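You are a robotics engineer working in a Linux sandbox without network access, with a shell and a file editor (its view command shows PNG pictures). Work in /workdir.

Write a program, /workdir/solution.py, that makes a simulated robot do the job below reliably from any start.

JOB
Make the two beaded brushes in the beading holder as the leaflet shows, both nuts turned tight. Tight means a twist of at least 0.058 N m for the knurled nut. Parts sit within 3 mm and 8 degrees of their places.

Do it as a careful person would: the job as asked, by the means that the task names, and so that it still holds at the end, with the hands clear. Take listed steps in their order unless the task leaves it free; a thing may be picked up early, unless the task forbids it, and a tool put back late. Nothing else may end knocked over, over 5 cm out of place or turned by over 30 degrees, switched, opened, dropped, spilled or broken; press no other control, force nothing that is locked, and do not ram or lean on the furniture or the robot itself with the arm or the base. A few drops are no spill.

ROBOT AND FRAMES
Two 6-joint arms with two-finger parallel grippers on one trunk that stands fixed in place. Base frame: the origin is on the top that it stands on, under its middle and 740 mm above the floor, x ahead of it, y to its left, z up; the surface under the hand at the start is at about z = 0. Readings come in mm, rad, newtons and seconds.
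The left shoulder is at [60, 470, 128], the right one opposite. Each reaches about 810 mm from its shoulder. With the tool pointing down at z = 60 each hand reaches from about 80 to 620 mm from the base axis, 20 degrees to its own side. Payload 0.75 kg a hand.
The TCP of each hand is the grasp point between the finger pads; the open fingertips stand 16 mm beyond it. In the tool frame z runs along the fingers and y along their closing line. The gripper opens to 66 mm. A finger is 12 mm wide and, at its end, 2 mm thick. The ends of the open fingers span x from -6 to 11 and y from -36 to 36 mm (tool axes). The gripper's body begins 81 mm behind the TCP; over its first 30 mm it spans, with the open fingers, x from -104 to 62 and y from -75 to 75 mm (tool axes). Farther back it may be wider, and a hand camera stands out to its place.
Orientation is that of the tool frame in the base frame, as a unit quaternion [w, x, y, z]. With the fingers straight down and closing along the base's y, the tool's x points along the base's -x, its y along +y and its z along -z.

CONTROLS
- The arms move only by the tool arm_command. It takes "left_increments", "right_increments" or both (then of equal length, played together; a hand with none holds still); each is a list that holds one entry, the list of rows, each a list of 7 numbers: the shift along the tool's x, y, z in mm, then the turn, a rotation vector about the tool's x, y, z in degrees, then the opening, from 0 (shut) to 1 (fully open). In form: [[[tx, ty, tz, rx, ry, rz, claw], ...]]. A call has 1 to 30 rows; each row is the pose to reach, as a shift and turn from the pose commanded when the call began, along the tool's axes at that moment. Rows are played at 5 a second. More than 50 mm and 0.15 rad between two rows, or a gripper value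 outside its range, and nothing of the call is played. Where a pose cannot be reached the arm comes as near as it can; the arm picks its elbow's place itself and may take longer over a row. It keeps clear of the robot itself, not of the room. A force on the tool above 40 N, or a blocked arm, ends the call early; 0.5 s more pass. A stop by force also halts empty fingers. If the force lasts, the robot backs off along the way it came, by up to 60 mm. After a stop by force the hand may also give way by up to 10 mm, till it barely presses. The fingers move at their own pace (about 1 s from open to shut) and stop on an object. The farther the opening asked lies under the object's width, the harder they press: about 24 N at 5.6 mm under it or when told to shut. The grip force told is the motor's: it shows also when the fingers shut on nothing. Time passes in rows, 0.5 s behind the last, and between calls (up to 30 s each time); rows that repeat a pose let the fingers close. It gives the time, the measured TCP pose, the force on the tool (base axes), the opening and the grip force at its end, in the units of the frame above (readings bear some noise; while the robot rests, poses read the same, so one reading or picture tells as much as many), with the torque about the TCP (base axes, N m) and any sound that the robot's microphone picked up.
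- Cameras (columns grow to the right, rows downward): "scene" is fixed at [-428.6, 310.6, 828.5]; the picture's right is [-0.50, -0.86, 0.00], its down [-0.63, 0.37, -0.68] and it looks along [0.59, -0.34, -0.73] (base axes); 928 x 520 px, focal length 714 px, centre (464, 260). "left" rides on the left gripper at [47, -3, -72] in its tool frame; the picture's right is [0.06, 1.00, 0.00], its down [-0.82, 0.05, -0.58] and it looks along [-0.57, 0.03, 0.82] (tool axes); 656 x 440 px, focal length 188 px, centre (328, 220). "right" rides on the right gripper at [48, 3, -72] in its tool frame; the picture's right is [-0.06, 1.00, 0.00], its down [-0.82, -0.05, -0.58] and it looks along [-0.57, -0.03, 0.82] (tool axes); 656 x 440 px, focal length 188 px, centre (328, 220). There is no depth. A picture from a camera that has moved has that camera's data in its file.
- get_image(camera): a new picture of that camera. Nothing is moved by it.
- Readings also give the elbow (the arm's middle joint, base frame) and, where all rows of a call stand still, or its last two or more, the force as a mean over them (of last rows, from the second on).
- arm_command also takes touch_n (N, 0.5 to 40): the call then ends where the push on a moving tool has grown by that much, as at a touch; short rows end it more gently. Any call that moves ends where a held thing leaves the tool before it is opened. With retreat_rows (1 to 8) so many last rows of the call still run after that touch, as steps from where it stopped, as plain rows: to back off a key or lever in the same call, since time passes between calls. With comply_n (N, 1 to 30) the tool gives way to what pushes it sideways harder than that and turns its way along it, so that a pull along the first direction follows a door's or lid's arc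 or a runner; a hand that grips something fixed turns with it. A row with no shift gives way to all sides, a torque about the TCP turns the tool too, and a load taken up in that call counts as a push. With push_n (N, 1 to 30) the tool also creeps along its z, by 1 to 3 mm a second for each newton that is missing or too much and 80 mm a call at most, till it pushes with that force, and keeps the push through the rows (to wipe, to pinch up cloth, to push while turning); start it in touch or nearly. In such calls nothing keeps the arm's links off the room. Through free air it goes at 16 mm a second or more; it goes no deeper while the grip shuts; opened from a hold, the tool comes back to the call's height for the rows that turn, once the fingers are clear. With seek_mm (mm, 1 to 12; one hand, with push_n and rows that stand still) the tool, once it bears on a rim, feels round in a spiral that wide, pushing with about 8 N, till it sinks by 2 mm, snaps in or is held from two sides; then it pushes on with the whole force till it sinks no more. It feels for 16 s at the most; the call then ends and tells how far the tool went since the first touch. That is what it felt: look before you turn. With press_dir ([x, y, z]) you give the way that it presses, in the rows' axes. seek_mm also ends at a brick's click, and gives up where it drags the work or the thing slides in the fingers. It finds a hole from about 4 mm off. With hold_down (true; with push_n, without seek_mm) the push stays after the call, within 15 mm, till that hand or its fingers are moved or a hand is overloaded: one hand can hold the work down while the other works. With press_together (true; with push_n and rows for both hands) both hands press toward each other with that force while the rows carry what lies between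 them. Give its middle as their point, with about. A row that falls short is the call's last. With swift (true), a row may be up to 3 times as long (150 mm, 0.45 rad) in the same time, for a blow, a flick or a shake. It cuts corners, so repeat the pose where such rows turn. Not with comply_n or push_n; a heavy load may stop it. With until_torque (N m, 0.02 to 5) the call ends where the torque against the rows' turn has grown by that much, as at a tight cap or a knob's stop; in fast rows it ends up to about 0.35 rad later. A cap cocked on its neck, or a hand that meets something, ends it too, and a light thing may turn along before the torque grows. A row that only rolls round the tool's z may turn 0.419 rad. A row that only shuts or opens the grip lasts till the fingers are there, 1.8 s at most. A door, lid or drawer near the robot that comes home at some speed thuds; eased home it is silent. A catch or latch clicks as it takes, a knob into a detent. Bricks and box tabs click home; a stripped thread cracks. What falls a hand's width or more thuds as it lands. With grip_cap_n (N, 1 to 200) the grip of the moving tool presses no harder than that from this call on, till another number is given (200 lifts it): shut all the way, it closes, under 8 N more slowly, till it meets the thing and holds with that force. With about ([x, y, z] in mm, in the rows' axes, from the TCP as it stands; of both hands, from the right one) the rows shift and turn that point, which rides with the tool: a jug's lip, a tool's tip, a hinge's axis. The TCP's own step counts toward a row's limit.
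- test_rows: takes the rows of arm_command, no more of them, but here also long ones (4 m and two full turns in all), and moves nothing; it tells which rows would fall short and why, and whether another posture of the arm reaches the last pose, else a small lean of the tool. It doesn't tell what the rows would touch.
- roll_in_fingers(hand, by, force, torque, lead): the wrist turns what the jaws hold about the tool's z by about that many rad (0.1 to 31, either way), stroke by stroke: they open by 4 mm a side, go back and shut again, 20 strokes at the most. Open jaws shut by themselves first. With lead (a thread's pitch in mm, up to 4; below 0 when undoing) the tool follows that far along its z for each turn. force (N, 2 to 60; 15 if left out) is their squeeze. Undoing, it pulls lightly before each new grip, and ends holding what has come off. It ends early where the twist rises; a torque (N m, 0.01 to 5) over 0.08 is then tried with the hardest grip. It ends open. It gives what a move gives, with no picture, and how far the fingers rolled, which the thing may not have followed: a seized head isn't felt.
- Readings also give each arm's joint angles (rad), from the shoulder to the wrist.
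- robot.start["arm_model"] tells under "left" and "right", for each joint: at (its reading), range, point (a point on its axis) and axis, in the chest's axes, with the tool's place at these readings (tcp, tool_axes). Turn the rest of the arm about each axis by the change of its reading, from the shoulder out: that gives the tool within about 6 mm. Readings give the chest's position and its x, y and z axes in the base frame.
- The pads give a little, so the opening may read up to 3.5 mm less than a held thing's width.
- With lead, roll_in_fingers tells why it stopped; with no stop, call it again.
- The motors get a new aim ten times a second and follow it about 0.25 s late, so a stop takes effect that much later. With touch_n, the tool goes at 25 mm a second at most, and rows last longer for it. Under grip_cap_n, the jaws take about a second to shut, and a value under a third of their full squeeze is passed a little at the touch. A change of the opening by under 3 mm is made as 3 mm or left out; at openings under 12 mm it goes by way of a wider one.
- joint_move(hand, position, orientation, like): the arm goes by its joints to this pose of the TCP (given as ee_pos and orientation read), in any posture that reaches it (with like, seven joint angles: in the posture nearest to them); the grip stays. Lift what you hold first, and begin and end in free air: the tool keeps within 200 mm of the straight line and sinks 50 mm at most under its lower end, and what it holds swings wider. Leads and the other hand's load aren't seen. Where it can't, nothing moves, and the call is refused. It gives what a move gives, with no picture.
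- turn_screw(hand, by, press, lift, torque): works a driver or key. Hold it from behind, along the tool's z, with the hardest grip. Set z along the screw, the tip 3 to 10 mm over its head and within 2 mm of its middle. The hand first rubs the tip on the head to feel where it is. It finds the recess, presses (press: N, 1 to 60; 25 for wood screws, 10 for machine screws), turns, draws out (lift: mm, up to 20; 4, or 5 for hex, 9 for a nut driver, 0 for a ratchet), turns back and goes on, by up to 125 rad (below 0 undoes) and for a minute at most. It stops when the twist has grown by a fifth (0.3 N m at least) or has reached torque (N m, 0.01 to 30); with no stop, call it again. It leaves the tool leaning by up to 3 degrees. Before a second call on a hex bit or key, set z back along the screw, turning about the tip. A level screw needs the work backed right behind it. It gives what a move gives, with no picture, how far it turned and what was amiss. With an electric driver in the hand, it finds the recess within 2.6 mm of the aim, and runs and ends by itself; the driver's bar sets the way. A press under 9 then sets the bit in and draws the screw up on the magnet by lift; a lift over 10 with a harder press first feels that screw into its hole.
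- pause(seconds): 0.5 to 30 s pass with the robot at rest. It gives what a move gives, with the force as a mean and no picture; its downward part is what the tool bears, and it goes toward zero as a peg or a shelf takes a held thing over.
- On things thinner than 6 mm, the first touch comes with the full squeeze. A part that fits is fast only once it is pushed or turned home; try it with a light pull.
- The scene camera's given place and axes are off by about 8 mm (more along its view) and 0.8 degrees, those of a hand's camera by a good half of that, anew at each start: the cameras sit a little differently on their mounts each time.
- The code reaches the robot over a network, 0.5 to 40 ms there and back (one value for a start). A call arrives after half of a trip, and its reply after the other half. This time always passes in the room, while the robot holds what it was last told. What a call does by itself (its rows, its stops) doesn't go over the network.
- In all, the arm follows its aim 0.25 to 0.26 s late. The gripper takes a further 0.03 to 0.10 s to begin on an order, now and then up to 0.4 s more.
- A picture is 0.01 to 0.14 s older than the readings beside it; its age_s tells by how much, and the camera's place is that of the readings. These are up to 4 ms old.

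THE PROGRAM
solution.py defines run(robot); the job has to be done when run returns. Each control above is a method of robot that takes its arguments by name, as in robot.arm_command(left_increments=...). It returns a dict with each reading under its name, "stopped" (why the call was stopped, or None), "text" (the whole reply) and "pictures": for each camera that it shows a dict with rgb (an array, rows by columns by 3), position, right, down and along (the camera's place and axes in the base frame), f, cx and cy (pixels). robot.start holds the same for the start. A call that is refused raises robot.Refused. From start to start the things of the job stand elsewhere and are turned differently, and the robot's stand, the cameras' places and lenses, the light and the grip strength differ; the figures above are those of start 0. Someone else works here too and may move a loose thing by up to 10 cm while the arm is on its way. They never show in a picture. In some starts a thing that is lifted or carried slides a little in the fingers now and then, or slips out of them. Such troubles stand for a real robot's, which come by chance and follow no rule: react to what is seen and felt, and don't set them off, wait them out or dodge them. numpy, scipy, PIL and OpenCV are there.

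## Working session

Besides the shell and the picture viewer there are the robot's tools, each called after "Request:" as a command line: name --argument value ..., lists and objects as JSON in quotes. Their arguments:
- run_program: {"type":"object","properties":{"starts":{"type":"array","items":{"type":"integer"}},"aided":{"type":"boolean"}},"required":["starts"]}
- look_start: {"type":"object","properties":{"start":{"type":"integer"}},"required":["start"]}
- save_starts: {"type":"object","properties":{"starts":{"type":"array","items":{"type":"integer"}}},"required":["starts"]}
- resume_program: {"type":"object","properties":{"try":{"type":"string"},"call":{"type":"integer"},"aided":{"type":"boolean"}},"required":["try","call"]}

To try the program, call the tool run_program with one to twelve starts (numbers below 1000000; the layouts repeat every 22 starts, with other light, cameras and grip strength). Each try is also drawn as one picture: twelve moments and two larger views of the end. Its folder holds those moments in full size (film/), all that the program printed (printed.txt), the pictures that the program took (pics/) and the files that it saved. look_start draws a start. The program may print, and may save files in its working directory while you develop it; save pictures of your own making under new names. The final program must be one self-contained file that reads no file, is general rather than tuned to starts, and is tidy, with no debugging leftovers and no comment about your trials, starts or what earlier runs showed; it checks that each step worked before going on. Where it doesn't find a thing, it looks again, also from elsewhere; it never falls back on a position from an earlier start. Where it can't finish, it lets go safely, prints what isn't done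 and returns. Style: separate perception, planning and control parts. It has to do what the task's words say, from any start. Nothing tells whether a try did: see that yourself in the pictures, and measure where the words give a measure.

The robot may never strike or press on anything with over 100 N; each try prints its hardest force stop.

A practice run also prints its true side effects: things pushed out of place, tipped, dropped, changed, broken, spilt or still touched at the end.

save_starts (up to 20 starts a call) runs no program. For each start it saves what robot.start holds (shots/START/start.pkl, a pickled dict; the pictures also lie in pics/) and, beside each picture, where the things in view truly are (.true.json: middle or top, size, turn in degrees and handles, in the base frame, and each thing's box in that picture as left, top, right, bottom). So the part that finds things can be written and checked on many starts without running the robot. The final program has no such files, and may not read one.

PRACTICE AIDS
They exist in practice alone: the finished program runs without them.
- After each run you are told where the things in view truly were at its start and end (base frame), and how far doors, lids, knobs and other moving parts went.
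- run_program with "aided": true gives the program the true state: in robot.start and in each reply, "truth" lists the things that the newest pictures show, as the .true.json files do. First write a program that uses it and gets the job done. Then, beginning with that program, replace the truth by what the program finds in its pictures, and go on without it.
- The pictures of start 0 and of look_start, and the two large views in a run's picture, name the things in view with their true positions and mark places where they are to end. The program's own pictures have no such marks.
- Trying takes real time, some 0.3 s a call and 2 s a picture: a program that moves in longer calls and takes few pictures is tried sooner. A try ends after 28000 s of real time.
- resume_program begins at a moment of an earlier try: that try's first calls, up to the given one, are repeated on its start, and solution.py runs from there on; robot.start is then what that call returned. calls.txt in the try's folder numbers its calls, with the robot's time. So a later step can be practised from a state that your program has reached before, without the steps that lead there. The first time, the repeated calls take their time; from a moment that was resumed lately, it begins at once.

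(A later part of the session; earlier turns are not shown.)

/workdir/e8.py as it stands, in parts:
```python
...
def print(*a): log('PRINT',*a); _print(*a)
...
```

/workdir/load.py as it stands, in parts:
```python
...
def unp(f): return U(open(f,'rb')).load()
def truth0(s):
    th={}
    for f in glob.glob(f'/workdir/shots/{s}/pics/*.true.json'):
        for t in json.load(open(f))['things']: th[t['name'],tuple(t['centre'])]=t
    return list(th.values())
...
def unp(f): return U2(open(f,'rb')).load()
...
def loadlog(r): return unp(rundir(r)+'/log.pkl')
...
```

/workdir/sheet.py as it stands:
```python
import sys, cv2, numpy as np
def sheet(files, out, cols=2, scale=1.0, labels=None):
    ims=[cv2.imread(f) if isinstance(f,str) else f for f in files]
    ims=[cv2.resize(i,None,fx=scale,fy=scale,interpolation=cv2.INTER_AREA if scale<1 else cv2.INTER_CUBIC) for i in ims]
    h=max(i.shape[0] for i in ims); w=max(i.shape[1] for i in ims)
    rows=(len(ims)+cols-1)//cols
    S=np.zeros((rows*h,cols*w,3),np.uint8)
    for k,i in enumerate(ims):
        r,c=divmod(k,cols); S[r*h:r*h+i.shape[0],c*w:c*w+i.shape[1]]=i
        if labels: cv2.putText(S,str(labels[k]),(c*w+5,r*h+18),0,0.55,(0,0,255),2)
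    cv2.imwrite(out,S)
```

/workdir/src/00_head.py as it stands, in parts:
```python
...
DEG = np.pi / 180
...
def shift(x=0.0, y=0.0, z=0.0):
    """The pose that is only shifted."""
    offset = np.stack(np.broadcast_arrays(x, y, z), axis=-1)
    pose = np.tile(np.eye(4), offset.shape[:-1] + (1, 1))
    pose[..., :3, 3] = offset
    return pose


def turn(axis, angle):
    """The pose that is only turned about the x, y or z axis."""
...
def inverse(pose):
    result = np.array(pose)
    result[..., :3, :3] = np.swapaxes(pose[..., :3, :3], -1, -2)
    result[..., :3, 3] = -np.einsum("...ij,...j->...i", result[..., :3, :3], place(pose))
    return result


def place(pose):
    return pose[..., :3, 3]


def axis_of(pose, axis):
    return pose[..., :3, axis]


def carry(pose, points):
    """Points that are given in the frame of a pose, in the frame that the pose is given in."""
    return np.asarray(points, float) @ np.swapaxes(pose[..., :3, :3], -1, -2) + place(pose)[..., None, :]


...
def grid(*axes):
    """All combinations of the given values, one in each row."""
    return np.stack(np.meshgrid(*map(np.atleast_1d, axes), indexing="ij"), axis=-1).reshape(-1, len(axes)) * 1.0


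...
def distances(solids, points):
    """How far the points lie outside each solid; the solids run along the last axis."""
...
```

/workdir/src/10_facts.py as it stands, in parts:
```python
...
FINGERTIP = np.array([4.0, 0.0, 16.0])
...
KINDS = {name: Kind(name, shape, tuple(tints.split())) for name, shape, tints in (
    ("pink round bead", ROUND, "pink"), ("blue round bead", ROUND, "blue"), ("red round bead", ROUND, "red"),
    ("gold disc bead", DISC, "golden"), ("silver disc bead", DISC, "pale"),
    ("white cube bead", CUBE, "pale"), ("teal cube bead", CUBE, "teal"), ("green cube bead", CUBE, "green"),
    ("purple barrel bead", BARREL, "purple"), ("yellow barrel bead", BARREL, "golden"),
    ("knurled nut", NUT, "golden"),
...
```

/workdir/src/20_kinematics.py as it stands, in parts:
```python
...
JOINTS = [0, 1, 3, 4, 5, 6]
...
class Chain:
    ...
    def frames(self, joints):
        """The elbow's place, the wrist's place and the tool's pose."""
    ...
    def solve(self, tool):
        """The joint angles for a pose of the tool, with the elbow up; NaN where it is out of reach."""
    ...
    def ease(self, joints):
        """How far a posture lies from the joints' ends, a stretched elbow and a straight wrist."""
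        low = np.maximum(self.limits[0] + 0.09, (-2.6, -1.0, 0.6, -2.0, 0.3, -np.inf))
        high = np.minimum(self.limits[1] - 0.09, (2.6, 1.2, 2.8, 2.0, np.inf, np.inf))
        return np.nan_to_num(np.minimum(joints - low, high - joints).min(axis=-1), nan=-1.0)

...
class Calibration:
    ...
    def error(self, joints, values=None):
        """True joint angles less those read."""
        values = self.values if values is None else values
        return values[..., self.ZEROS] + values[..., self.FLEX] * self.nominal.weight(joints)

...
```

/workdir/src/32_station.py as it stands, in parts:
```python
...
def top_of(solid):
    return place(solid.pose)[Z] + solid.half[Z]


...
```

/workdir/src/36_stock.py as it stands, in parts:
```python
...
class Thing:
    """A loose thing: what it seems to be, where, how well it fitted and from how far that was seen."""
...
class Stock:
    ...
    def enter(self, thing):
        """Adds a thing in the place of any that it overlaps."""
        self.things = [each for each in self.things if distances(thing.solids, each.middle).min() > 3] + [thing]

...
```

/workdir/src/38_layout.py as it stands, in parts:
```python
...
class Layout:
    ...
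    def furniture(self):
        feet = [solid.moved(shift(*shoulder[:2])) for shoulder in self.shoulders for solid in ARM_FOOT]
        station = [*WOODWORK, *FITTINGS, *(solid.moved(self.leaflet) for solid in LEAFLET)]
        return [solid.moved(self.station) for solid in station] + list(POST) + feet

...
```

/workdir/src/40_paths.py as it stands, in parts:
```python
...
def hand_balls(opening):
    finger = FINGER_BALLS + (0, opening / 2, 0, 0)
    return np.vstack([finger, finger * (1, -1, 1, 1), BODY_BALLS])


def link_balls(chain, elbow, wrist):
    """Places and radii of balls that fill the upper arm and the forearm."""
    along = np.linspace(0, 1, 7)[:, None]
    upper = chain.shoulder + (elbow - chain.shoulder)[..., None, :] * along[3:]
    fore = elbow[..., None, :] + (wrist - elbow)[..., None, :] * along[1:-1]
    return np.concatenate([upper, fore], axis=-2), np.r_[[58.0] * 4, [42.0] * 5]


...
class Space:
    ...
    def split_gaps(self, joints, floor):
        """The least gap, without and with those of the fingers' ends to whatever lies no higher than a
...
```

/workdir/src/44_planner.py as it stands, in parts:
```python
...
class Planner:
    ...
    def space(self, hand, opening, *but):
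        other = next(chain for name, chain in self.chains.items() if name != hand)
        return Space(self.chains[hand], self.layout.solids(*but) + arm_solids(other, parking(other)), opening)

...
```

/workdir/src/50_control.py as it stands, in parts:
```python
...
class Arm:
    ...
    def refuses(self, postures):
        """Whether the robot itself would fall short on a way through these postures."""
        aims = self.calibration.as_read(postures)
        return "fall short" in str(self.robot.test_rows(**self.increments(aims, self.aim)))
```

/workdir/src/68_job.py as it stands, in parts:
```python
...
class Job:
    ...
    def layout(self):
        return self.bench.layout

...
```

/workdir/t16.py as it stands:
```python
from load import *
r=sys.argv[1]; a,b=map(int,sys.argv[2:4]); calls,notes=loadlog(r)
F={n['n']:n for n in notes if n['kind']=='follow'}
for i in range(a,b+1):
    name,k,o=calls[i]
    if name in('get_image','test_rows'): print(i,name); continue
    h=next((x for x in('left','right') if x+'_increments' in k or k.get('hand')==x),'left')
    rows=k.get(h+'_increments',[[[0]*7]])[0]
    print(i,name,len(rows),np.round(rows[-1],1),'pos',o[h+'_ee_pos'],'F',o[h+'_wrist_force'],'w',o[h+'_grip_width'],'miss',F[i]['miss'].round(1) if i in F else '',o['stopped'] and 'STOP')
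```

View /workdir/v/a.png

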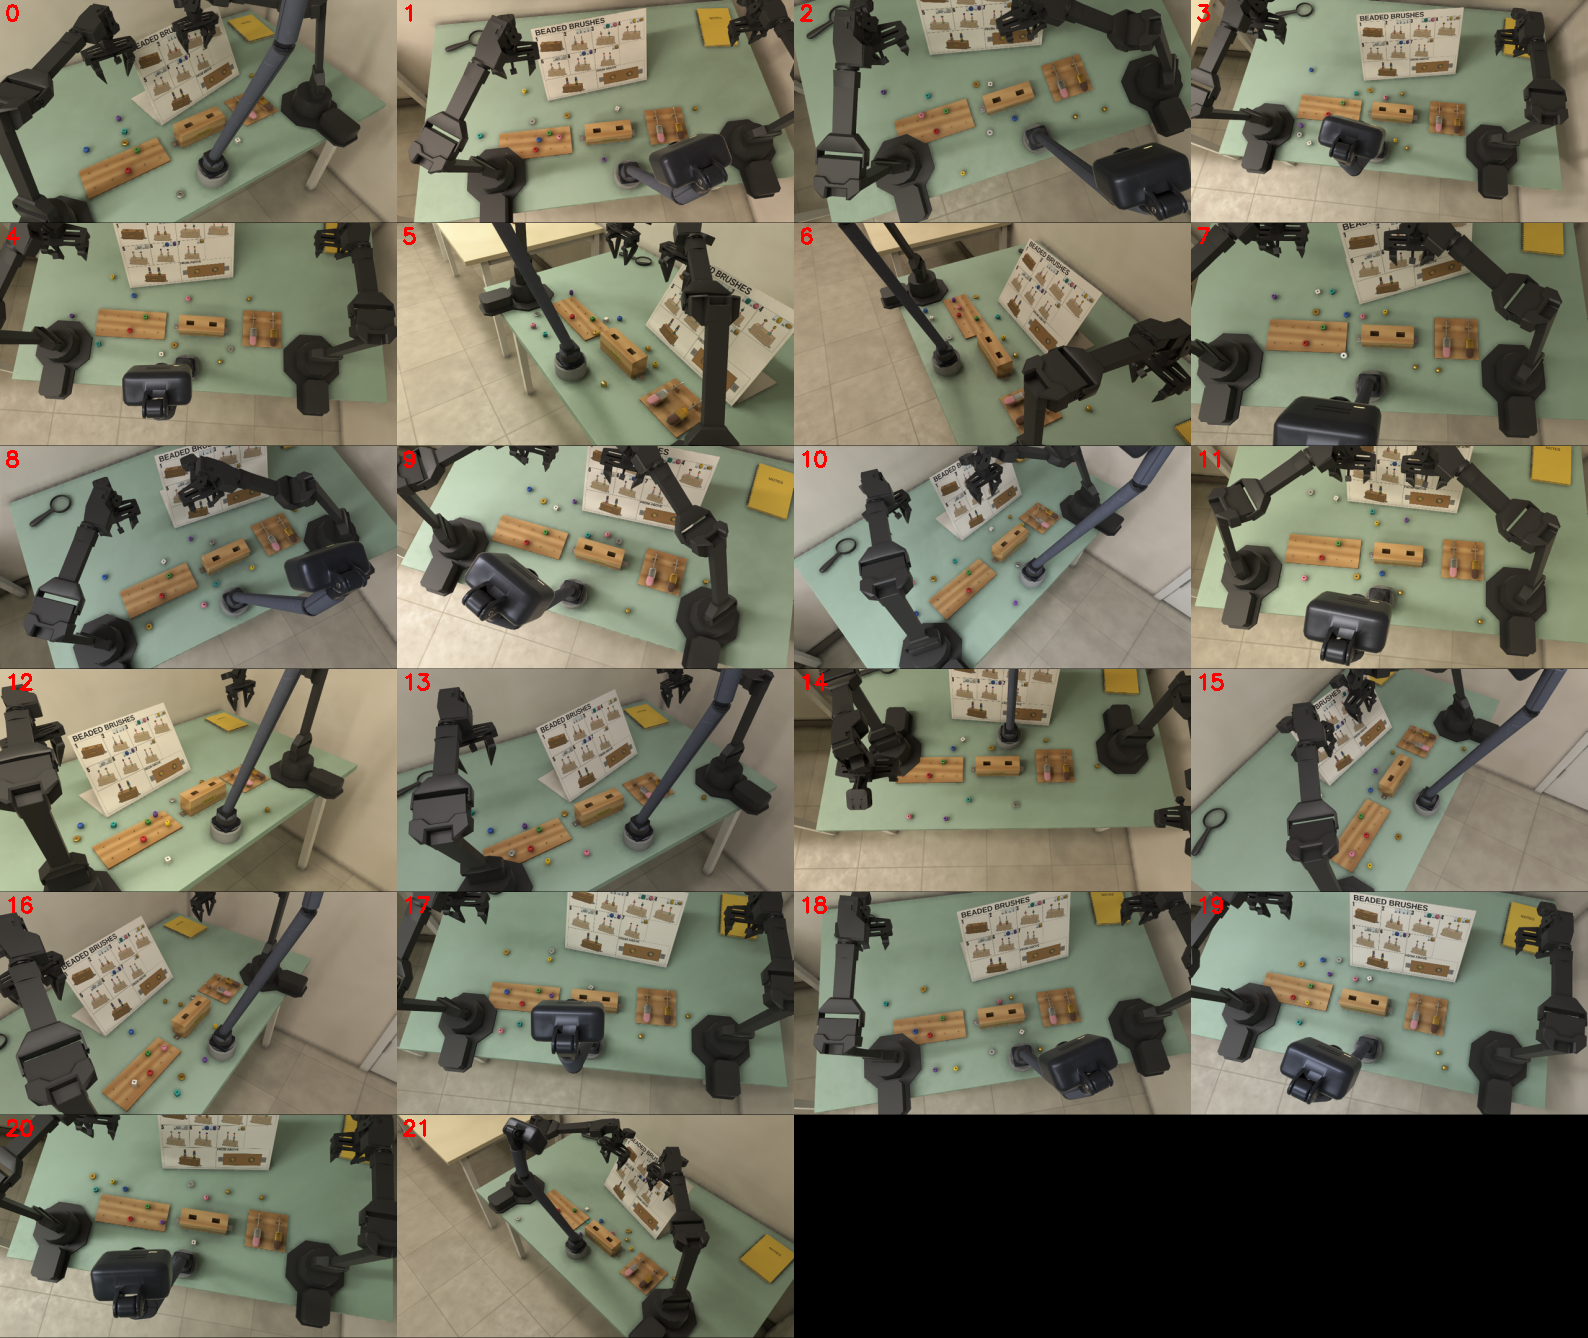

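```bash
cd /workdir && cat > t40.py <<'E'
from load import *
job,_=unp('runs/024_start14/ck_right2.pkl'); L=job.layout; A=job.bench.arms['left']; calls,notes=loadlog('024_start14')
for i in (225,227,229,231,237,243,245,247,249,253,255):
    o=calls[i][2]; q=np.array(o['left_joint angles'])[JOINTS]; q=q+A.calibration.error(q); e,w,T=A.chain.frames(q)
    hb=hand_balls(30); P=carry(inverse(L.station)@T,hb[:,:3]); lk,r=link_balls(A.chain,e,w); lk=carry(inverse(L.station),lk)
    print(i,bool(o['stopped']),'elbow',carry(inverse(L.station),[e])[0].round(),'wrist',carry(inverse(L.station),[w])[0].round(),'hand ymin',(P[:,1]-hb[:,3]).min().round(),'links ymin',(lk[:,1]-r).min().round())
# extent of the arms in all runs, in the station's frame
for r in sorted(glob.glob('runs/02[0-4]_*')):
    try: job,_=unp(r+'/ck_prep.pkl'); calls,notes=loadlog(r)
    except Exception as e: continue
    L=job.layout; out=[]
    for h,A in job.bench.arms.items():
        q=np.array([np.array(c[2][h+'_joint angles'])[JOINTS] for c in calls if h+'_joint angles' in c[2]]); e,w,T=A.chain.frames(q+A.calibration.error(q))
        hb=hand_balls(40); lk,rr=link_balls(A.chain,e,w); P=np.concatenate([carry(T,hb[:,:3]),lk],1); R=np.r_[hb[:,3],rr]
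        P=carry(inverse(L.station),P.reshape(-1,3)).reshape(P.shape); out.append([(P[...,k]-R).min() for k in (0,1)]+[(P[...,k]+R).max() for k in (0,1)]+[(P[0,:,1]-R).min(),(P[0,:,1]+R).max()])
    out=np.array(out); print(r[5:],place(L.station)[:2].round(),'min',out[:,:2].min(0).round(),'max',out[:,2:4].max(0).round(),'start y',out[:,4].min().round(),out[:,5].max().round())
P=[]
for s in range(22):
    T=truth0(s); h=[t for t in T if 'holder' in t['name']]
    if not h:
        j,_=unp(sorted(glob.glob(f'runs/02*_start{s}/ck_prep.pkl')+glob.glob(f'runs/01*_start{s}/ck_prep.pkl'))[-1]) if glob.glob(f'runs/0[12]*_start{s}/ck_prep.pkl') else (None,0)
    if j: P+=[carry(inverse(j.layout.station),[t['centre']])[0] for t in T if t['name'] in KINDS]
P=np.array(P); print(len(P),P.min(0),P.max(0))
E
python t40.py
```

```text
225 False elbow [ 224. -619.  379.] wrist [ 437. -766.  226.] hand ymin -806.0 links ymin -784.0
227 True elbow [ 183. -630.  394.] wrist [ 364. -824.  255.] hand ymin -865.0 links ymin -834.0
229 True elbow [ 174. -625.  400.] wrist [ 351. -825.  263.] hand ymin -865.0 links ymin -833.0
231 True elbow [ 166. -620.  404.] wrist [ 339. -825.  270.] hand ymin -865.0 links ymin -833.0
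237 True elbow [ 142. -605.  415.] wrist [ 301. -826.  287.] hand ymin -866.0 links ymin -831.0
243 True elbow [ 123. -590.  422.] wrist [ 263. -827.  304.] hand ymin -867.0 links ymin -829.0
245 True elbow [ 118. -586.  424.] wrist [ 251. -828.  305.] hand ymin -868.0 links ymin -830.0
247 True elbow [ 108. -577.  427.] wrist [ 225. -826.  309.] hand ymin -867.0 links ymin -827.0
249 True elbow [  99. -567.  429.] wrist [ 195. -826.  313.] hand ymin -866.0 links ymin -825.0
253 True elbow [  85. -546.  432.] wrist [ 129. -825.  330.] hand ymin -865.0 links ymin -820.0
255 True elbow [  82. -536.  433.] wrist [  97. -820.  338.] hand ymin -860.0 links ymin -815.0
020_start3 [169. -50.] min [-314. -560.] max [342. 633.] start y -503.0 589.0
020_start4 [167. -51.] min [-272. -561.] max [344. 595.] start y -501.0 592.0
020_start6 [163. -49.] min [-256. -563.] max [347. 612.] start y -502.0 597.0
020_start8 [166. -52.] min [-297. -585.] max [349. 643.] start y -370.0 563.0
021_start0 [170. -50.] min [-286. -559.] max [300. 591.] start y -424.0 535.0
021_start1 [161.  51.] min [-273. -645.] max [348. 571.] start y -599.0 487.0
021_start10 [170. -51.] min [-355. -561.] max [387. 588.] start y -384.0 560.0
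021_start11 [163. -50.] min [-351. -584.] max [442. 627.] start y -416.0 513.0
021_start2 [164.  48.] min [-340. -597.] max [298. 562.] start y -484.0 484.0
021_start5 [173. -52.] min [-341. -568.] max [297. 588.] start y -388.0 545.0
021_start7 [166. -48.] min [-286. -562.] max [300. 588.] start y -417.0 557.0
021_start9 [163. -45.] min [-308. -582.] max [322. 585.] start y -398.0 547.0
024_start12 [168. -52.] min [-338. -562.] max [346. 591.] start y -500.0 590.0
024_start13 [164.  49.] min [-342. -600.] max [347. 565.] start y -600.0 501.0
024_start14 [139. -51.] min [-420. -868.] max [477. 791.] start y -601.0 490.0
024_start15 [161. -51.] min [-338. -591.] max [331. 641.] start y -413.0 536.0
024_start16 [163. -51.] min [-274. -563.] max [345. 620.] start y -498.0 582.0
024_start17 [166.  -1.] min [-252. -589.] max [393. 576.] start y -552.0 545.0
024_start18 [164.  55.] min [-333. -605.] max [348. 562.] start y -605.0 470.0
024_start19 [169.  49.] min [-294. -636.] max [345. 562.] start y -601.0 482.0
024_start20 [161. -49.] min [-244. -564.] max [347. 590.] start y -503.0 573.0
024_start21 [116. -48.] min [-404. -794.] max [431. 797.] start y -442.0 512.0
302 [-200.66 -407.97    5.  ] [233.2  510.91  26.  ]
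```

```bash
cd /workdir && cat > t41.py <<'E'
from load import *
import time
job,_=unp('runs/024_start14/ck_prep.pkl'); L=job.layout; P=job.bench.planner
th=next(t for t in L.stock.things if t.kind.name.startswith('yellow')); print(th.middle, distances(L.furniture(),th.middle).round(0).min())
rng=np.random.default_rng(0)
for op in (23,26,31,9):
  for hand in P.chains:
    sp=P.space(hand,op,th)
    def ev(p):
        hold=shift(p[:,3],0,FINGERTIP[Z]-p[:,4])@turn(X,p[:,2]*DEG)@turn(Y,p[:,1]*DEG-np.pi)
        T=shift(*th.middle)@turn(Z,p[:,0]*DEG)@inverse(hold); q=sp.chain.solve(T)
        b,t=sp.split_gaps(q,0.0); return np.where((sp.chain.ease(q)>0)&(t>0),b,-99),T
    lo,hi=np.array([0,-62,-24,0,-3]),np.array([360,62,24,9,5])
    p=rng.uniform(lo,hi,(5000,5)); s,T=ev(p)
    for it in range(5):
        p=p[np.argsort(-s)[:40]]; p=np.clip(np.vstack([p,np.repeat(p,25,0)+rng.normal(size=(1000,5))*[5,5,4,2,2]]),lo-[99,0,0,0,0],hi+[99,0,0,0,0]); s,T=ev(p)
    k=np.argmax(s); print(op,hand,s[k].round(1),p[k].round(0),axis_of(T[k],Z).round(2))
E
python t41.py; python - <<'E'
import sys; sys.path.insert(0,'/workdir')
from load import *
R=[]
for s in range(22):
    f=sorted(glob.glob(f'/workdir/runs/02*_start{s}/ck_prep.pkl'))
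    if not f: continue
    j,_=unp(f[-1]); F=[x for x in j.layout.furniture() if top_of(x)>15 and x.name!='pin']
    for t in truth0(s):
        if t['name'] in KINDS and 'brush' not in t['name']:
            d=distances(F,np.array(t['centre'])); R.append((round(float(d.min())),s,t['name'][:8],F[d.argmin()].name,[round(c) for c in t['centre'][:2]]))
print(sorted(R)[:25])
E
```

```text
[(13, 0, 'pink rou', 'holder', [213, -39]), (13, 4, 'purple b', 'foot', [183, 460]), (17, 9, 'knurled ', 'foot', [183, -439]), (17, 13, 'silver d', 'foot', [153, 383]), (20, 21, 'purple b', 'holder', [69, 47]), (22, 4, 'teal cub', 'foot', [77, 339]), (22, 14, 'knurled ', 'foot', [129, 357]), (25, 18, 'blue rou', 'foot', [159, 378]), (27, 3, 'purple b', 'foot', [79, 334]), (27, 9, 'purple b', 'leaflet', [353, 109]), (28, 10, 'silver d', 'post', [79, -5]), (28, 11, 'knurled ', 'post', [37, -70]), (28, 16, 'purple b', 'post', [21, 76]), (29, 17, 'pink rou', 'foot', [25, 335]), (30, 5, 'yellow b', 'holder', [232, -137]), (30, 18, 'knurled ', 'post', [22, -78]), (31, 3, 'silver d', 'foot', [36, 331]), (31, 13, 'knurled ', 'foot', [24, -334]), (33, 0, 'knurled ', 'holder', [233, -132]), (33, 14, 'gold dis', 'post', [42, -73]), (33, 17, 'white cu', 'holder', [229, 21]), (33, 21, 'pink rou', 'holder', [179, -53]), (34, 11, 'blue rou', 'holder', [99, 2]), (36, 5, 'silver d', 'foot', [37, 326]), (36, 11, 'teal cub', 'leaflet', [335, 62])]Traceback (most recent call last):
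  File "/workdir/t41.py", line 4, in <module>
    th=next(t for t in L.stock.things if t.kind.name.startswith('yellow')); print(th.middle, distances(L.furniture(),th.middle).round(0).min())
StopIteration
```

```bash
cd /workdir && sed -i "s/^th=next.*/th=Thing(KINDS['yellow barrel bead'],shift(92,1.4,10),1,140,True); L.stock.enter(th); print(distances(L.furniture(),th.middle).round(0).min())/" t41.py && python t41.py
```

```text
17.0
23 left -99.0 [229. -29. -22.   0.   4.] [ 0.    0.58 -0.81]
23 right -99.0 [112.  28.  -1.   2.   2.] [-0.16  0.45 -0.88]
26 left -99.0 [218.  38. -13.   2.   5.] [-0.6  -0.19 -0.77]
26 right 3.5 [173.  -7.  23.   8.  -3.] [ 0.06 -0.4  -0.91]
31 left 6.1 [175.  -4.  24.   9.  -3.] [ 0.03 -0.41 -0.91]
31 right -99.0 [289.  11.   7.   5.  -2.] [ 0.18 -0.14 -0.97]
9 left -99.0 [241. -28.  22.   6.  -1.] [ 0.53  0.2  -0.82]
9 right -99.0 [26. 49. -2.  6.  3.] [ 0.7   0.29 -0.66]
```

```bash
cd /workdir && python - <<'E'
s=open('t41.py').read()
s=s.replace("return np.where((sp.chain.ease(q)>0)&(t>0),b,-99),T","return np.minimum(b,4*t+6)+100*np.minimum(sp.chain.ease(q),0),T").replace("range(5)","range(9)").replace("[0,-62,-24,0,-3]","[0,-64,-24,1,-2]").replace("[360,62,24,9,5]","[360,64,24,7,5]")
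open('t41.py','w').write(s)
E
python t41.py
```

```text
17.0
23 left 3.3 [177.  -4.  24.   7.  -2.] [ 0.04 -0.41 -0.91]
23 right 3.3 [177.  -4.  24.   7.  -2.] [ 0.04 -0.41 -0.91]
26 left 3.7 [177.  -4.  24.   7.  -2.] [ 0.04 -0.41 -0.91]
26 right 3.8 [176.  -4.  24.   7.  -2.] [ 0.04 -0.41 -0.91]
31 left 4.5 [175.  -5.  24.   7.  -2.] [ 0.04 -0.41 -0.91]
31 right 4.6 [175.  -4.  24.   7.  -2.] [ 0.03 -0.41 -0.91]
9 left 2.4 [ 75. -31. -24.   7.  -2.] [ 0.28 -0.56 -0.78]
9 right 1.9 [177.  -5.  24.   7.  -2.] [ 0.06 -0.41 -0.91]
```

```bash
cd /workdir && cat > t42.py <<'E'
from load import *
import time
job,_=unp('runs/024_start14/ck_prep.pkl'); L=job.layout; P=job.bench.planner
for xy in ((92,1.4),(91,1),(93,2)):
  th=Thing(KINDS['yellow barrel bead'],shift(*xy,10),1,140,True); L.stock.enter(th)
  sp=P.space('left',31,th)
  for roll in (17,24,30,36):
    for along,pm in ((4,1.5),(8,1.5),(8,-1)):
        g=grid(np.arange(150,210,3.75),(-10,-5,0,5)); hold=shift(along,0,16-pm)@turn(X,roll*DEG)@turn(Y,g[:,1]*DEG-np.pi)
        T=shift(*th.middle)@turn(Z,g[:,0]*DEG)@inverse(hold); o=[sp.split_gaps(sp.chain.solve(shift(z=z)@T),0.) for z in (0,14,42)]
        b=np.min([x[0] for x in o],0); k=np.argmax(b); print(xy,roll,along,pm,g[k],b[k].round(1),o[0][1][k].round(1),end=' | ')
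    print()
E
python t42.py
```

```text
(92, 1.4) 17 4 1.5 [172.5  -5. ] -2.1 -2.1 | (92, 1.4) 17 8 1.5 [172.5   0. ] -1.1 -1.1 | (92, 1.4) 17 8 -1 [168.75  -5.  ] -0.6 -0.6 | 
(92, 1.4) 24 4 1.5 [172.5  -5. ] 0.1 0.1 | (92, 1.4) 24 8 1.5 [172.5  -5. ] 2.7 0.7 | (92, 1.4) 24 8 -1 [172.5  -5. ] 3.6 3.0 | 
(92, 1.4) 30 4 1.5 [172.5 -10. ] 1.5 -0.8 | (92, 1.4) 30 8 1.5 [176.25  -5.  ] 3.9 -0.9 | (92, 1.4) 30 8 -1 [176.25  -5.  ] 5.2 1.3 | 
(92, 1.4) 36 4 1.5 [176.25 -10.  ] 3.0 -2.3 | (92, 1.4) 36 8 1.5 [168.75 -10.  ] 4.5 -3.0 | (92, 1.4) 36 8 -1 [168.75 -10.  ] 5.9 -1.0 | 
(91, 1) 17 4 1.5 [172.5  -5. ] -1.6 -1.6 | (91, 1) 17 8 1.5 [168.75  -5.  ] -0.5 -0.5 | (91, 1) 17 8 -1 [168.75  -5.  ] -0.0 -0.0 | 
(91, 1) 24 4 1.5 [172.5  -5. ] 0.3 0.3 | (91, 1) 24 8 1.5 [172.5  -5. ] 2.3 0.7 | (91, 1) 24 8 -1 [172.5  -5. ] 4.0 3.0 | 
(91, 1) 30 4 1.5 [176.25  -5.  ] 1.7 -0.5 | (91, 1) 30 8 1.5 [172.5  -5. ] 4.5 -0.9 | (91, 1) 30 8 -1 [176.25  -5.  ] 6.0 1.3 | 
(91, 1) 36 4 1.5 [172.5 -10. ] 4.0 -2.3 | (91, 1) 36 8 1.5 [180.  -5.] 4.6 -2.4 | (91, 1) 36 8 -1 [168.75 -10.  ] 5.9 -1.0 | 
(93, 2) 17 4 1.5 [172.5  -5. ] -2.3 -2.3 | (93, 2) 17 8 1.5 [172.5  -5. ] -0.7 -0.7 | (93, 2) 17 8 -1 [172.5  -5. ] 0.2 0.2 | 
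(93, 2) 24 4 1.5 [176.25  -5.  ] -0.2 -0.2 | (93, 2) 24 8 1.5 [172.5  -5. ] 2.6 0.7 | (93, 2) 24 8 -1 [172.5  -5. ] 3.5 3.0 | 
(93, 2) 30 4 1.5 [172.5 -10. ] 1.2 -0.8 | (93, 2) 30 8 1.5 [176.25  -5.  ] 3.1 -0.9 | (93, 2) 30 8 -1 [176.25  -5.  ] 4.4 1.3 | 
(93, 2) 36 4 1.5 [176.25 -10.  ] 4.0 -2.3 | (93, 2) 36 8 1.5 [168.75 -10.  ] 3.9 -3.0 | (93, 2) 36 8 -1 [168.75 -10.  ] 6.0 -1.0 | 
```

```bash
cd /workdir && for s in 15 21; do grep -n "way down" -B3 runs/024_start$s/log.txt | grep "==\|again" | cut -c1-170 | head -20; done; python - <<'E'
import sys; sys.path.insert(0,'/workdir')
from load import *
for r in ('024_start15','024_start21'):
    calls,notes=loadlog(r)
    for i,c in enumerate(calls):
        if c[0]=='test_rows' and 'fall short' in str(c[2]): print(r,i,str(c[2].get('text'))[:420].replace('\n',' / '))
E
for s in 12 16 20; do grep -n "PRINT Trouble" -B7 runs/024_start$s/log.txt | cut -c1-200 | head -30; done
```

```text
206-[702 1009s] == knurled nut right cost 19 right take [ -32.9 -342.8   18.4] yaw 90 slant 0 put [161.2 -92.6 154.5] yaw 45 slant 0
207-[704 1011s] again knurled nut [ -32.9 -343.1    8.5] o 0.70 b 1.00  true-est [4.9 0.1 0.5] yaw -128/-0 tilt 0/0 [-0.  -0.4  0.1 -0.  -0.  -0. ]
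210-[712 1022s] == knurled nut right cost 20 right take [ -32.8 -342.6   18.5] yaw 165 slant 0 put [161.2 -92.6 154.5] yaw 120 slant 0
211-[714 1027s] again knurled nut [ -32.7 -343.     8.5] o 0.71 b 0.99  true-est [ 4.7 -0.   0.5] yaw -128/-0 tilt 0/0 [ 0.1 -0.4  0.1 -0.  -0.  -0. ]
214-[722 1038s] == knurled nut right cost 33 right take [ -33.  -342.9   18.5] yaw -90 slant 0 put [161.2 -92.6 154.5] yaw -135 slant 0
215-[725 1050s] again knurled nut [ -33.  -342.7    8.5] o 0.80 b 0.95  true-est [ 5.  -0.3  0.5] yaw -128/-0 tilt 0/0 [ 0.   0.2 -0.   0.   0.  -0. ]
218-[733 1065s] == knurled nut right cost 36 right take [ -33.1 -342.7   18.5] yaw -15 slant 0 put [161.2 -92.6 154.5] yaw -60 slant 0
219-[735 1067s] again knurled nut [ -33.1 -342.5    8.5] o 0.83 b 0.75  true-est [ 5.1 -0.5  0.5] yaw -128/-0 tilt 0/0 [0.  0.2 0.1 0.  0.  0. ]
222-[743 1082s] == knurled nut right cost 44 right take [ -33.  -342.8   18.5] yaw 60 slant 0 put [161.2 -92.6 154.5] yaw 15 slant 0
223-[746 1090s] again knurled nut [ -33.  -342.7    8.5] o 0.77 b 0.87  true-est [ 5.  -0.3  0.5] yaw -128/-0 tilt 0/0 [-0.  0.  0. -0.  0. -0.]
226-[754 1102s] == knurled nut right cost 44 right take [ -33.1 -342.8   18.5] yaw -120 slant 0 put [161.2 -92.6 154.5] yaw -165 slant 0
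227-[756 1105s] again knurled nut [ -33.  -342.5    8.5] o 0.78 b 0.63  true-est [ 5.  -0.5  0.5] yaw -128/0 tilt 0/0 [ 0.   0.3  0.   0.  -0.   0. ]
230-[764 1118s] == knurled nut right cost 44 right take [ -33.2 -342.8   18.4] yaw 15 slant 0 put [161.2 -92.6 154.5] yaw -30 slant 0
231-[766 1121s] again knurled nut [ -33.1 -342.7    8.5] o 0.78 b 0.75  true-est [ 5.1 -0.3  0.5] yaw -128/-0 tilt 0/0 [ 0.1  0.1  0.2 -0.   0.  -0. ]
234-[774 1134s] == knurled nut right cost 44 right take [ -32.9 -342.6   18.6] yaw -150 slant 0 put [161.2 -92.6 154.5] yaw 165 slant 0
235-[776 1138s] again knurled nut [ -33.1 -342.7    8.5] o 0.76 b 0.73  true-est [ 5.1 -0.3  0.5] yaw -128/-0 tilt 0/0 [-0.3 -0.1 -0.1  0.  -0.   0. ]
181-[432 780s] == knurled nut right cost 32 left take [ 196.  -397.4   18.4] yaw 60 slant 0 put [116.1  -6.4 154.5] yaw 120 slant 0
182-[434 786s] again knurled nut [ 196.1 -397.4    8.5] o 0.81 b 1.00  true-est [-0.1  0.4  0.5] yaw 21/-0 tilt 0/0 [ 0.  -0.   0.1 -0.  -0.  -0. ]
185-[442 797s] == knurled nut right cost 33 left take [ 196.2 -397.3   18.4] yaw -15 slant 0 put [116.1  -6.4 154.5] yaw 45 slant 0
186-[444 802s] again knurled nut [ 196.2 -397.3    8.5] o 0.82 b 0.99  true-est [-0.2  0.3  0.5] yaw 21/-0 tilt 0/0 [ 0.   0.   0.1 -0.  -0.   0. ]
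189-[452 814s] == knurled nut right cost 44 left take [ 196.1 -397.4   18.4] yaw 165 slant 0 put [116.1  -6.4 154.5] yaw -135 slant 0
190-[454 816s] again knurled nut [ 196.  -397.     8.5] o 0.76 b 1.00  true-est [ 0.  -0.   0.5] yaw 21/-0 tilt 0/0 [-0.1  0.4  0.1 -0.   0.   0. ]
193-[462 831s] == knurled nut right cost 45 left take [ 196.  -396.9   18.4] yaw -45 slant 0 put [116.1  -6.4 154.5] yaw 15 slant 0
194-[464 834s] again knurled nut [ 196.5 -397.4    8.5] o 0.84 b 0.92  true-est [-0.5  0.4  0.5] yaw 21/0 tilt 0/0 [ 0.4 -0.4  0.1 -0.  -0.   0. ]
197-[472 847s] == knurled nut right cost 44 left take [ 196.  -397.2   18.4] yaw 135 slant 0 put [116.1  -6.4 154.5] yaw -165 slant 0
198-[474 850s] again knurled nut [ 196.1 -397.2    8.5] o 0.79 b 1.00  true-est [-0.1  0.2  0.5] yaw 21/-0 tilt 0/0 [ 0.2  0.1  0.1 -0.  -0.  -0. ]
201-[482 863s] == knurled nut right cost 45 left take [ 196.  -397.2   18.4] yaw -75 slant 0 put [116.1  -6.4 154.5] yaw -15 slant 0
202-[484 866s] again knurled nut [ 196.  -397.4    8.5] o 0.85 b 0.99  true-est [0.  0.4 0.5] yaw 21/-0 tilt 0/0 [-0.  -0.2  0.1 -0.   0.  -0. ]
205-[492 879s] == knurled nut right cost 44 left take [ 195.9 -397.4   18.5] yaw 90 slant 0 put [116.1  -6.4 154.5] yaw 150 slant 0
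206-[494 883s] again knurled nut [ 195.9 -397.4    8.5] o 0.80 b 1.00  true-est [0.1 0.4 0.5] yaw 21/0 tilt 0/0 [-0. -0.  0. -0. -0. -0.]
209-[502 896s] == knurled nut right cost 44 left take [ 195.9 -397.2   18.4] yaw -105 slant 0 put [116.1  -6.4 154.5] yaw -45 slant 0
210-[504 898s] again knurled nut [ 196.  -397.5    8.5] o 0.83 b 0.83  true-est [-0.   0.5  0.5] yaw 21/0 tilt 0/0 [ 0.1 -0.3  0.1 -0.   0.   0. ]
024_start15 705 right hand would fall short: row 1 (row 1: the arm would meet the robot's body; short by 26.0 mm and 0.017 rad; no clear posture reaches the last pose from here; it does with the tool turned by [0.0, -0.262, 0.0] rad about the base axes)
024_start15 715 right hand would fall short: row 1 (row 1: the arm would meet the robot's body; short by 7.0 mm and 0.0 rad; no clear posture reaches the last pose from here; it does with the tool turned by [-0.227, -0.122, 0.0] rad about the base axes)
024_start15 726 right hand would fall short: row 1 (row 1: the arm would meet the robot's body; short by 24.0 mm and 0.017 rad; no clear posture reaches the last pose from here; it does with the tool turned by [0.0, -0.262, 0.0] rad about the base axes)
024_start15 736 right hand would fall short: row 1 (row 1: the arm would meet the robot's body; short by 7.0 mm and 0.0 rad; no clear posture reaches the last pose from here; it does with the tool turned by [-0.244, 0.07, 0.0] rad about the base axes)
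024_start15 747 right hand would fall short: row 1 (row 1: the arm would meet the robot's body; short by 32.0 mm and 0.017 rad; no clear posture reaches the last pose from here; it does with the tool turned by [-0.14, -0.227, 0.0] rad about the base axes)
024_start15 757 right hand would fall short: row 1 (row 1: the arm would meet the robot's body; short by 32.0 mm and 0.017 rad; no clear posture reaches the last pose from here; it does with the tool turned by [-0.14, -0.227, 0.0] rad about the base axes)
024_start15 767 right hand would fall short: row 1 (row 1: the arm would meet the robot's body; short by 35.0 mm and 0.017 rad; no clear posture reaches the last pose from here; it does with the tool turned by [-0.262, -0.052, 0.0] rad about the base axes)
024_start15 777 right hand would fall short: row 1 (row 1: the arm would meet the robot's body; short by 28.0 mm and 0.017 rad; no clear posture reaches the last pose from here; it does with the tool turned by [-0.07, -0.244, 0.0] rad about the base axes)
024_start21 435 right hand would fall short: row 1 (row 1: the arm would meet the robot's body; short by 36.0 mm and 0.017 rad; no clear posture reaches the last pose from here; it does with the tool turned by [-0.244, 0.105, -0.017] rad about the base axes)
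024_start21 445 right hand would fall short: row 1 (row 1: the arm would meet the robot's body; short by 24.0 mm and 0.017 rad; no clear posture reaches the last pose from here; it does with the tool turned by [-0.157, 0.209, -0.017] rad about the base axes)
024_start21 455 right hand would fall short: row 1 (row 1: the arm would meet the robot's body; short by 23.0 mm and 0.017 rad; no clear posture reaches the last pose from here; it does with the tool turned by [-0.262, 0.035, 0.0] rad about the base axes)
024_start21 465 right hand would fall short: row 1 (row 1: the arm would meet the robot's body; short by 44.0 mm and 0.017 rad; no clear posture reaches the last pose from here; it does with the tool turned by [-0.401, 0.332, -0.017] rad about the base axes)
024_start21 475 right hand would fall short: row 1 (row 1: the arm would meet the robot's body; short by 44.0 mm and 0.035 rad; no clear posture reaches the last pose from here; it does with the tool turned by [-0.209, 0.175, -0.017] rad about the base axes)
024_start21 485 right hand would fall short: row 1 (row 1: the arm would meet the robot's body; short by 41.0 mm and 0.017 rad; no clear posture reaches the last pose from here; it does with the tool turned by [-0.087, 0.244, -0.017] rad about the base axes)
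024_start21 495 right hand would fall short: row 1 (row 1: the arm would meet the robot's body; short by 43.0 mm and 0.035 rad; no clear posture reaches the last pose from here; it does with the tool turned by [-0.035, 0.262, -0.017] rad about the base axes)
024_start21 505 right hand would fall short: row 1 (row 1: the arm would meet the robot's body; short by 43.0 mm and 0.035 rad; no clear posture reaches the last pose from here; it does with the tool turned by [-0.157, 0.209, -0.017] rad about the base axes)
14-[75 123s] mounted left 0 False  true-est [-2.4  3.2 -0.1] yaw 90/-0 tilt 0/0
15-[77 128s] mounted left 0 True  true-est [-2.4  3.2 -0.1] yaw 90/-0 tilt 0/0
16-[77 128s] CHECKPOINT right0 call 77
17-[79 132s] inspect brown contour brush [ 165. -325.   26.] -> brown contour brush [ 168.6 -327.    18.6] q 0.51  true-est [-5.1  3.9  6.4] yaw -90/0 tilt 90/83
18-[79 132s] == brown contour brush right cost 11 right take [ 198.4 -326.7   28.3] yaw 1 slant 21 put [161.6 -94.2  98.4] yaw -0 slant 62
19-[81 136s] again brown contour brush [ 164.1 -326.4   19.1] o 0.48 b 0.00  true-est [-0.5  3.3  5.9] yaw -90/-1 tilt 90/83 [-1.   0.7 -4.5  0.6  0.1 -0.1]
20-[85 141s] grip 0.0 0.7
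21:[85 141s] PRINT Trouble with the brown contour brush: the fingers have missed the brown contour brush.
--
46-[139 208s] == teal cube bead left cost 16 right take [264.7 255.7  17.5] yaw -143 slant 12 put [167.7 -88.1  89.7] yaw 90 slant 12
47-[141 212s] again teal cube bead [269.2 259.7   7.9] o 0.60 b 1.00  true-est [-5.2  2.3  0.1] yaw -143/37 tilt 0/0 [-0.1  0.5 -0.   0.   0.1  0.7]
48-[145 216s] grip 0.0 14.8
49-[146 216s] held [-0.2 -0.   0.2  0.1 -0.   0. ] w 14.8 blind:  true-est [-5.3  3.5  0.3] yaw -143/37 tilt 0/0
50-[148 218s] held [ 0.  -0.1 -0.2 -0.1 -0.7  0.2] w 14.8 blind:  true-est [-5.5  3.2 -0. ] yaw -143/37 tilt 0/0
51-[151 229s] held [-1.1  0.2  1.4  0.1  0.5 -0. ] w 14.8 blind:  true-est [-2.3  1.5  0.3] yaw 90/-90 tilt 1/1
52-[151 229s] offset [ 0.4 -1.7 -0. ]
53:[151 229s] PRINT Trouble with the teal cube bead: out of reach.
--
73-[201 299s] offset [-0.5  1.4  0.1]
74-[204 303s] PROBE gold disc bead True [-0.6 -0.2 11.2] 3.6
75-[208 308s] mounted left 2 True  true-est [-3.4  2.2  0. ] yaw 139/-0 tilt 0/0
76-[208 308s] CHECKPOINT right2 call 208
77-[210 310s] inspect yellow barrel bead [148. 125.  18.] -> yellow barrel bead [147.3 125.2  18. ] q 0.87  true-est [-4.3  1.8 -0. ] yaw -7/-0 tilt 0/0
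78-[210 310s] == yellow barrel bead right cost 7 right take [144.3 120.   27. ] yaw -120 slant 12 put [163.4 -98.4 106.9] yaw -135 slant 12
79-[214 324s] again None None
80:[214 324s] PRINT Trouble with the yellow barrel bead: the yellow barrel bead isn't where it was.
40-[130 193s] again teal cube bead [ 17.3 225.8   7.9] o 0.77 b 1.00  true-est [4.7 2.2 0.1] yaw 71/70 tilt 0/0 [-0.1 -0.2  0.  -0.  -0.   0.1]
41-[135 197s] grip 0.0 15.0
42-[136 197s] held [-0.7  0.3 -0.1  0.1  0.1 -0.2] w 15.0 blind:  true-est [5.  1.8 0.4] yaw 71/70 tilt 0/0
43-[138 199s] held [-0.3  0.3  0.5  0.1  0.1 -0.2] w 15.0 blind:  true-est [4.4 2.2 0.2] yaw 71/70 tilt 0/0
44-[141 205s] held [-1.1  0.1  1.6 -0.   0.7 -0.1] w 15.0 blind:  true-est [1.9 0.3 0.9] yaw -178/-179 tilt 0/0
45-[141 205s] offset [ 1.1 -0.9 -0. ]
46-[144 210s] TEXT arm_command left hand out of reach, approached as far as the arm can: row 1 (row 1: joint 6 at its end (1 is at the shoulder); short by 6.0 mm and 0.017 rad)
47:[144 210s] PRINT Trouble with the teal cube bead: out of reach.
--
100-[268 384s] offset [0.8 0.4 0. ]
101-[273 389s] PROBE silver disc bead True [ 1.  -0.1 11. ] 3.4
102-[277 394s] mounted right 3 True  true-est [2.2 0.7 0. ] yaw 37/0 tilt 0/0
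103-[277 394s] CHECKPOINT left4 call 277
104-[280 400s] inspect purple barrel bead [17. 74. 10.] -> purple barrel bead [16.9 73.9 10. ] q 1.13  true-est [ 4.1  2.1 -0. ] yaw -106/-0 tilt 0/0
105-[280 400s] == purple barrel bead left cost 16 left take [20.7 80.4 17.8] yaw 60 slant 22 put [165.9  -2.2 133.8] yaw 60 slant 22
106-[282 403s] again purple barrel bead [17.4 74.  10. ] o 0.86 b 1.00  true-est [3.6 2.  0. ] yaw -106/-0 tilt 0/0 [ 0.5  0.  -0.  -0.  -0.  -0. ]
107:[290 410s] PRINT Trouble with the purple barrel bead: the fingers don't get down beside it.
46-[144 213s] == teal cube bead left cost 17 right take [232.5 391.4  17.6] yaw 26 slant 12 put [161.5 -84.9  89.7] yaw 90 slant 12
47-[146 215s] again teal cube bead [227.  389.1   7.9] o 0.77 b 1.00  true-est [ 5.  -3.1  0.1] yaw -65/25 tilt 0/0 [ 0.2  0.3 -0.  -0.   0.  -0.9]
48-[151 220s] grip 0.0 14.8
49-[152 220s] held [-0.4  0.2  0.   0.1  0.8 -0. ] w 14.8 blind:  true-est [ 4.6 -1.7  0.1] yaw -65/25 tilt 0/0
50-[154 221s] held [-0.4  0.6  0.5  0.5  1.5 -0.3] w 14.8 blind:  true-est [ 4.9 -2.1 -0.7] yaw -65/25 tilt 1/1
51-[156 226s] held None w 14.8 blind:  true-est [ 4.  -1.2  1.1] yaw 0/90 tilt 0/0
52-[156 226s] offset [-0.4 -1.7 -0. ]
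53:[156 226s] PRINT Trouble with the teal cube bead: out of reach.
```

```bash
cd /workdir && python t16.py 024_start16 282 291 | cut -c1-200; sed -n '107,116p' runs/024_start16/log.txt | cut -c1-200; sed -n '175,276p' src/34_parts.py
```

```text
282 get_image
283 test_rows
284 arm_command 5 [-20.5   2.1  29.7  -0.3  -0.9  -0.7   0.5] pos [19.9, 78.6, 29.7] F [-0.3, -1.1, 2.7] w 30.8 miss [ 1.5 -3.2  2. ] None
285 arm_command 1 [11.2 -5.4 -8.7  1.2  1.6  0.6  0.5] pos [20.8, 77.1, 30.5] F [-0.2, 1.4, -2.7] w 30.8 miss [ 0.5 -1.6  1.2] None
286 arm_command 1 [ 1.1  1.8 -0.2 -0.2 -0.2  0.2  0.5] pos [21.4, 75.9, 31.2] F [-0.4, 2.0, -3.9] w 30.8 miss [-0.2 -0.4  0.5] None
287 arm_command 4 [-17.1   3.7  19.   -0.8  -1.5  -0.8   0.5] pos [22.2, 77.5, 18.1] F [0.1, -1.6, 3.0] w 30.8 miss [-0.4 -1.9  1.5] None
288 arm_command 1 [12.1 -3.1 -8.4  0.9  1.4  1.   0.5] pos [21.3, 76.5, 18.7] F [0.3, 1.7, -2.1] w 30.8 miss [ 0.3 -0.9  0.9] None
289 arm_command 1 [ 4.2 -4.  -6.8  0.8  0.9 -0.3  0.5] pos [21.7, 74.7, 21.8] F [-0.9, 0.3, -4.7] w 30.8 miss [-0.2  0.9 -2.2] None
290 arm_command 1 [-15.7   8.7  14.5  -1.6  -2.5  -0.3   0.5] pos [20.0, 79.6, 17.4] F [1.3, 2.0, 9.9] w 30.8 miss [ 1.7 -4.   2.2] None
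291 arm_command 1 [0.  0.  0.  0.  0.  0.  0.5] pos [20.0, 79.7, 17.4] F [1.5, 0.6, 10.4] w 30.8 miss  None
[290 410s] PRINT Trouble with the purple barrel bead: the fingers don't get down beside it.
[294 415s] inspect purple barrel bead [17. 74. 10.] -> purple barrel bead [17.4 74.3 10. ] q 1.14  true-est [ 3.6  1.7 -0. ] yaw -106/0 tilt 0/0
[294 415s] == purple barrel bead left cost 17 left take [19.9 76.8 20.2] yaw -135 slant 41 put [165.7  -7.8 136.2] yaw -165 slant 41
[297 423s] again purple barrel bead [17.1 74.  10. ] o 0.84 b 0.59  true-est [ 3.9  2.  -0. ] yaw -106/0 tilt 0/0 [-0.3 -0.3  0.  -0.  -0.   0. ]
[304 429s] grip 0.0 15.2
[305 429s] held [-0.6 -0.1 -0.6 -0.2  1.1  0.2] w 15.2 blind:  true-est [3.5 1.6 0.3] yaw -106/0 tilt 0/0
[307 431s] held [ 0.7 -0.  -1.   0.1 -0.2 -0.1] w 15.2 blind:  true-est [5.  3.1 0.5] yaw -107/-0 tilt 1/1
[309 435s] held [ 0.8  0.  -1.3  0.1 -1.  -0.1] w 15.2 blind:  true-est [ 4.   0.6 -0.1] yaw -137/-30 tilt 1/1
[309 435s] offset [ 1.8  0.9 -0.1]
[316 442s] PROBE purple barrel bead False [-0.1  4.3  0.8] 10.3

# ======================================================================================================
# PERCEPTION: telling loose things apart
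# ======================================================================================================

def is_upright(kind, pose):
    """Whether a part stands ready to go onto a rod."""
    return max(-mouth * pose[Z, Z] for mouth in kind.shape.mouths or (0,)) > np.cos(6 * DEG)


def standing_turns(shape):
    if shape is NUT:
        return turn(Y, np.array([0, np.pi]))
    return turn(Z, np.arange(0, 90, 22.5) * DEG if shape is CUBE else np.zeros(1))


def lying_turns(shape):
    return turn(Z, np.arange(0, 360 if shape is NUT else 180, 22.5) * DEG) @ turn(Y, np.pi / 2)


def leaning_turns(shape):
    return turn(Z, np.arange(0, 360, 45) * DEG) @ turn(Y, 30 * DEG)


def refit(views, kind, pose, floor):
    """Fits a thing anew that is known to lie about so. Only what leans on something may change its slant."""
    shape, slanting = kind.shape, 3 * DEG < np.arcsin(min(abs(pose[Z, Z]), 1)) < 87 * DEG
    if shape is BRUSH:
        return fit_shape(views, kind, pose, (5, 5, 0.3, 0.004, 0.004, 0.1), None, (8, 5, 3, 2))
    spin = 0.3 if shape is CUBE or abs(pose[Z, Z]) < 0.99 else 0.001
    if slanting:
        return fit_shape(views, kind, pose, (5, 5, 3, 0.3, 0.3, spin))
    return fit_shape(views, kind, pose, (5, 5, 1, 0.003, 0.003, spin), floor)


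def golden_support(views, match):
    """How far the colour inside a golden part speaks for its kind: the yellow bead is plain and vivid."""
    if match.kind.tint != "golden":
        return 0.0
    inside = carry(match.pose, inner_points(match.kind.shape.corners))
    tints = chroma(np.vstack([sample(view.colour, view.project(inside)) for view in views]))
    yellowness = (-np.median(tints.sum(axis=1)) - 0.45) / 0.1
    return 0.1 * np.clip(yellowness, -1, 1) * (1 if match.kind.shape is BARREL else -1)


def identify_part(views, tint, spot, floor):
    """The match that explains best what lies at a place: standing, lying or, with several views, leaning."""
    kinds = [kind for kind in KINDS.values() if kind.tint == tint and kind.shape is not BRUSH]
    stances = [(standing_turns, 0, 0.06), (lying_turns, 0, 0.0)] + [(leaning_turns, 2, -0.12)] * (len(views) > 1)
    ranked = []
    for turns_of, raised, favour in stances:
        for kind in kinds:
            for pose in kind.shape.resting(turns_of(kind.shape), spot[X], spot[Y], floor + raised):
                match = refit(views, kind, pose, floor)
                upside_down = match.pose[Z, Z] < -0.9
                ranked.append((match.score + golden_support(views, match) + favour - 0.2 * upside_down, match))
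        best = max(ranked, key=lambda entry: entry[0])[1]
        if best.outline > 0.5 and best.bore > 0.5 and (best.kind.shape is not NUT or turns_of is lying_turns):
            break
    return best


def identify_brush(views, kind, spot, floor, cradles):
    """The best match of a brush whose bristles are at a place, in a cradle or lying on the floor."""
    turns = turn(Z, np.arange(0, 360, 8) * DEG) @ BRUSH_LYING
    ferrules = spot - BRISTLES_MIDDLE * axis_of(turns, Z)
    poses = np.concatenate([cradles, BRUSH.resting(turns, ferrules[:, X], ferrules[:, Y], floor)])
    shares = np.minimum(tint_share(views, kind, poses, 0), 1.5 * tint_share(views, kind, poses, 1))
    shares[:len(cradles)] *= 1.3 * (length(carry(cradles, [BRISTLES_MIDDLE * UP])[:, 0] - spot) < 45)
    matches = {i: refit(views, kind, poses[i], floor) for i in np.argsort(-shares)[:3] if shares[i] > 0.3}
    best = max(matches, key=lambda i: matches[i].outline + 0.15 * (i < len(cradles)), default=None)
    return matches.get(best, Match(kind, poses[0]))


def is_certain(match, view_count):
    """Whether a match needs no further view: standing beads show at once, all else takes more."""
    if match is None or match.outline < 0.45:
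        return False
    if match.kind.shape is BRUSH:
        return True
    return is_upright(match.kind, match.pose) and match.bore > 0.3 and view_count > (match.kind.shape is NUT)


def find_again(view, kind, pose, floor):
    """The match of a thing that should lie as it did; None if it doesn't."""
    match = refit([view], kind, pose, floor)
    return match if match.outline > (0.3 if tint_share([view], kind, match.pose) > 0.15 else 0.5) else None


def find_held(view, kind, guess):
    """The pose of a thing that may slide and pivot between the fingers, in the tool frame as the view is;
    None if it can't be made out."""
    spread = (3, 1, 3, 0.02, 0.1, 0.02) if kind.shape is BRUSH else (3, 0.4, 3, 0.01, 0.1, 0.01)
    match = fit_shape([view], kind, guess, spread, None, (8, 5, 3, 2))
    return match.pose if match.outline > 0.4 else None


def has_slid(view, shape, before, now):
    """Whether two poses of a held thing differ by more than fits do. Depth is too vague to count."""
    first, second = carry(np.array([before, now]), [BRISTLES_MIDDLE / 2 * UP * (shape is BRUSH)])[:, 0]
    across = length(np.cross(unit(first - view.eye), second - first))
    return across > (2.5 if shape is BRUSH else 1.7) or (shape is NUT and length(gap(before, now)[3:]) > 8 * DEG)
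```

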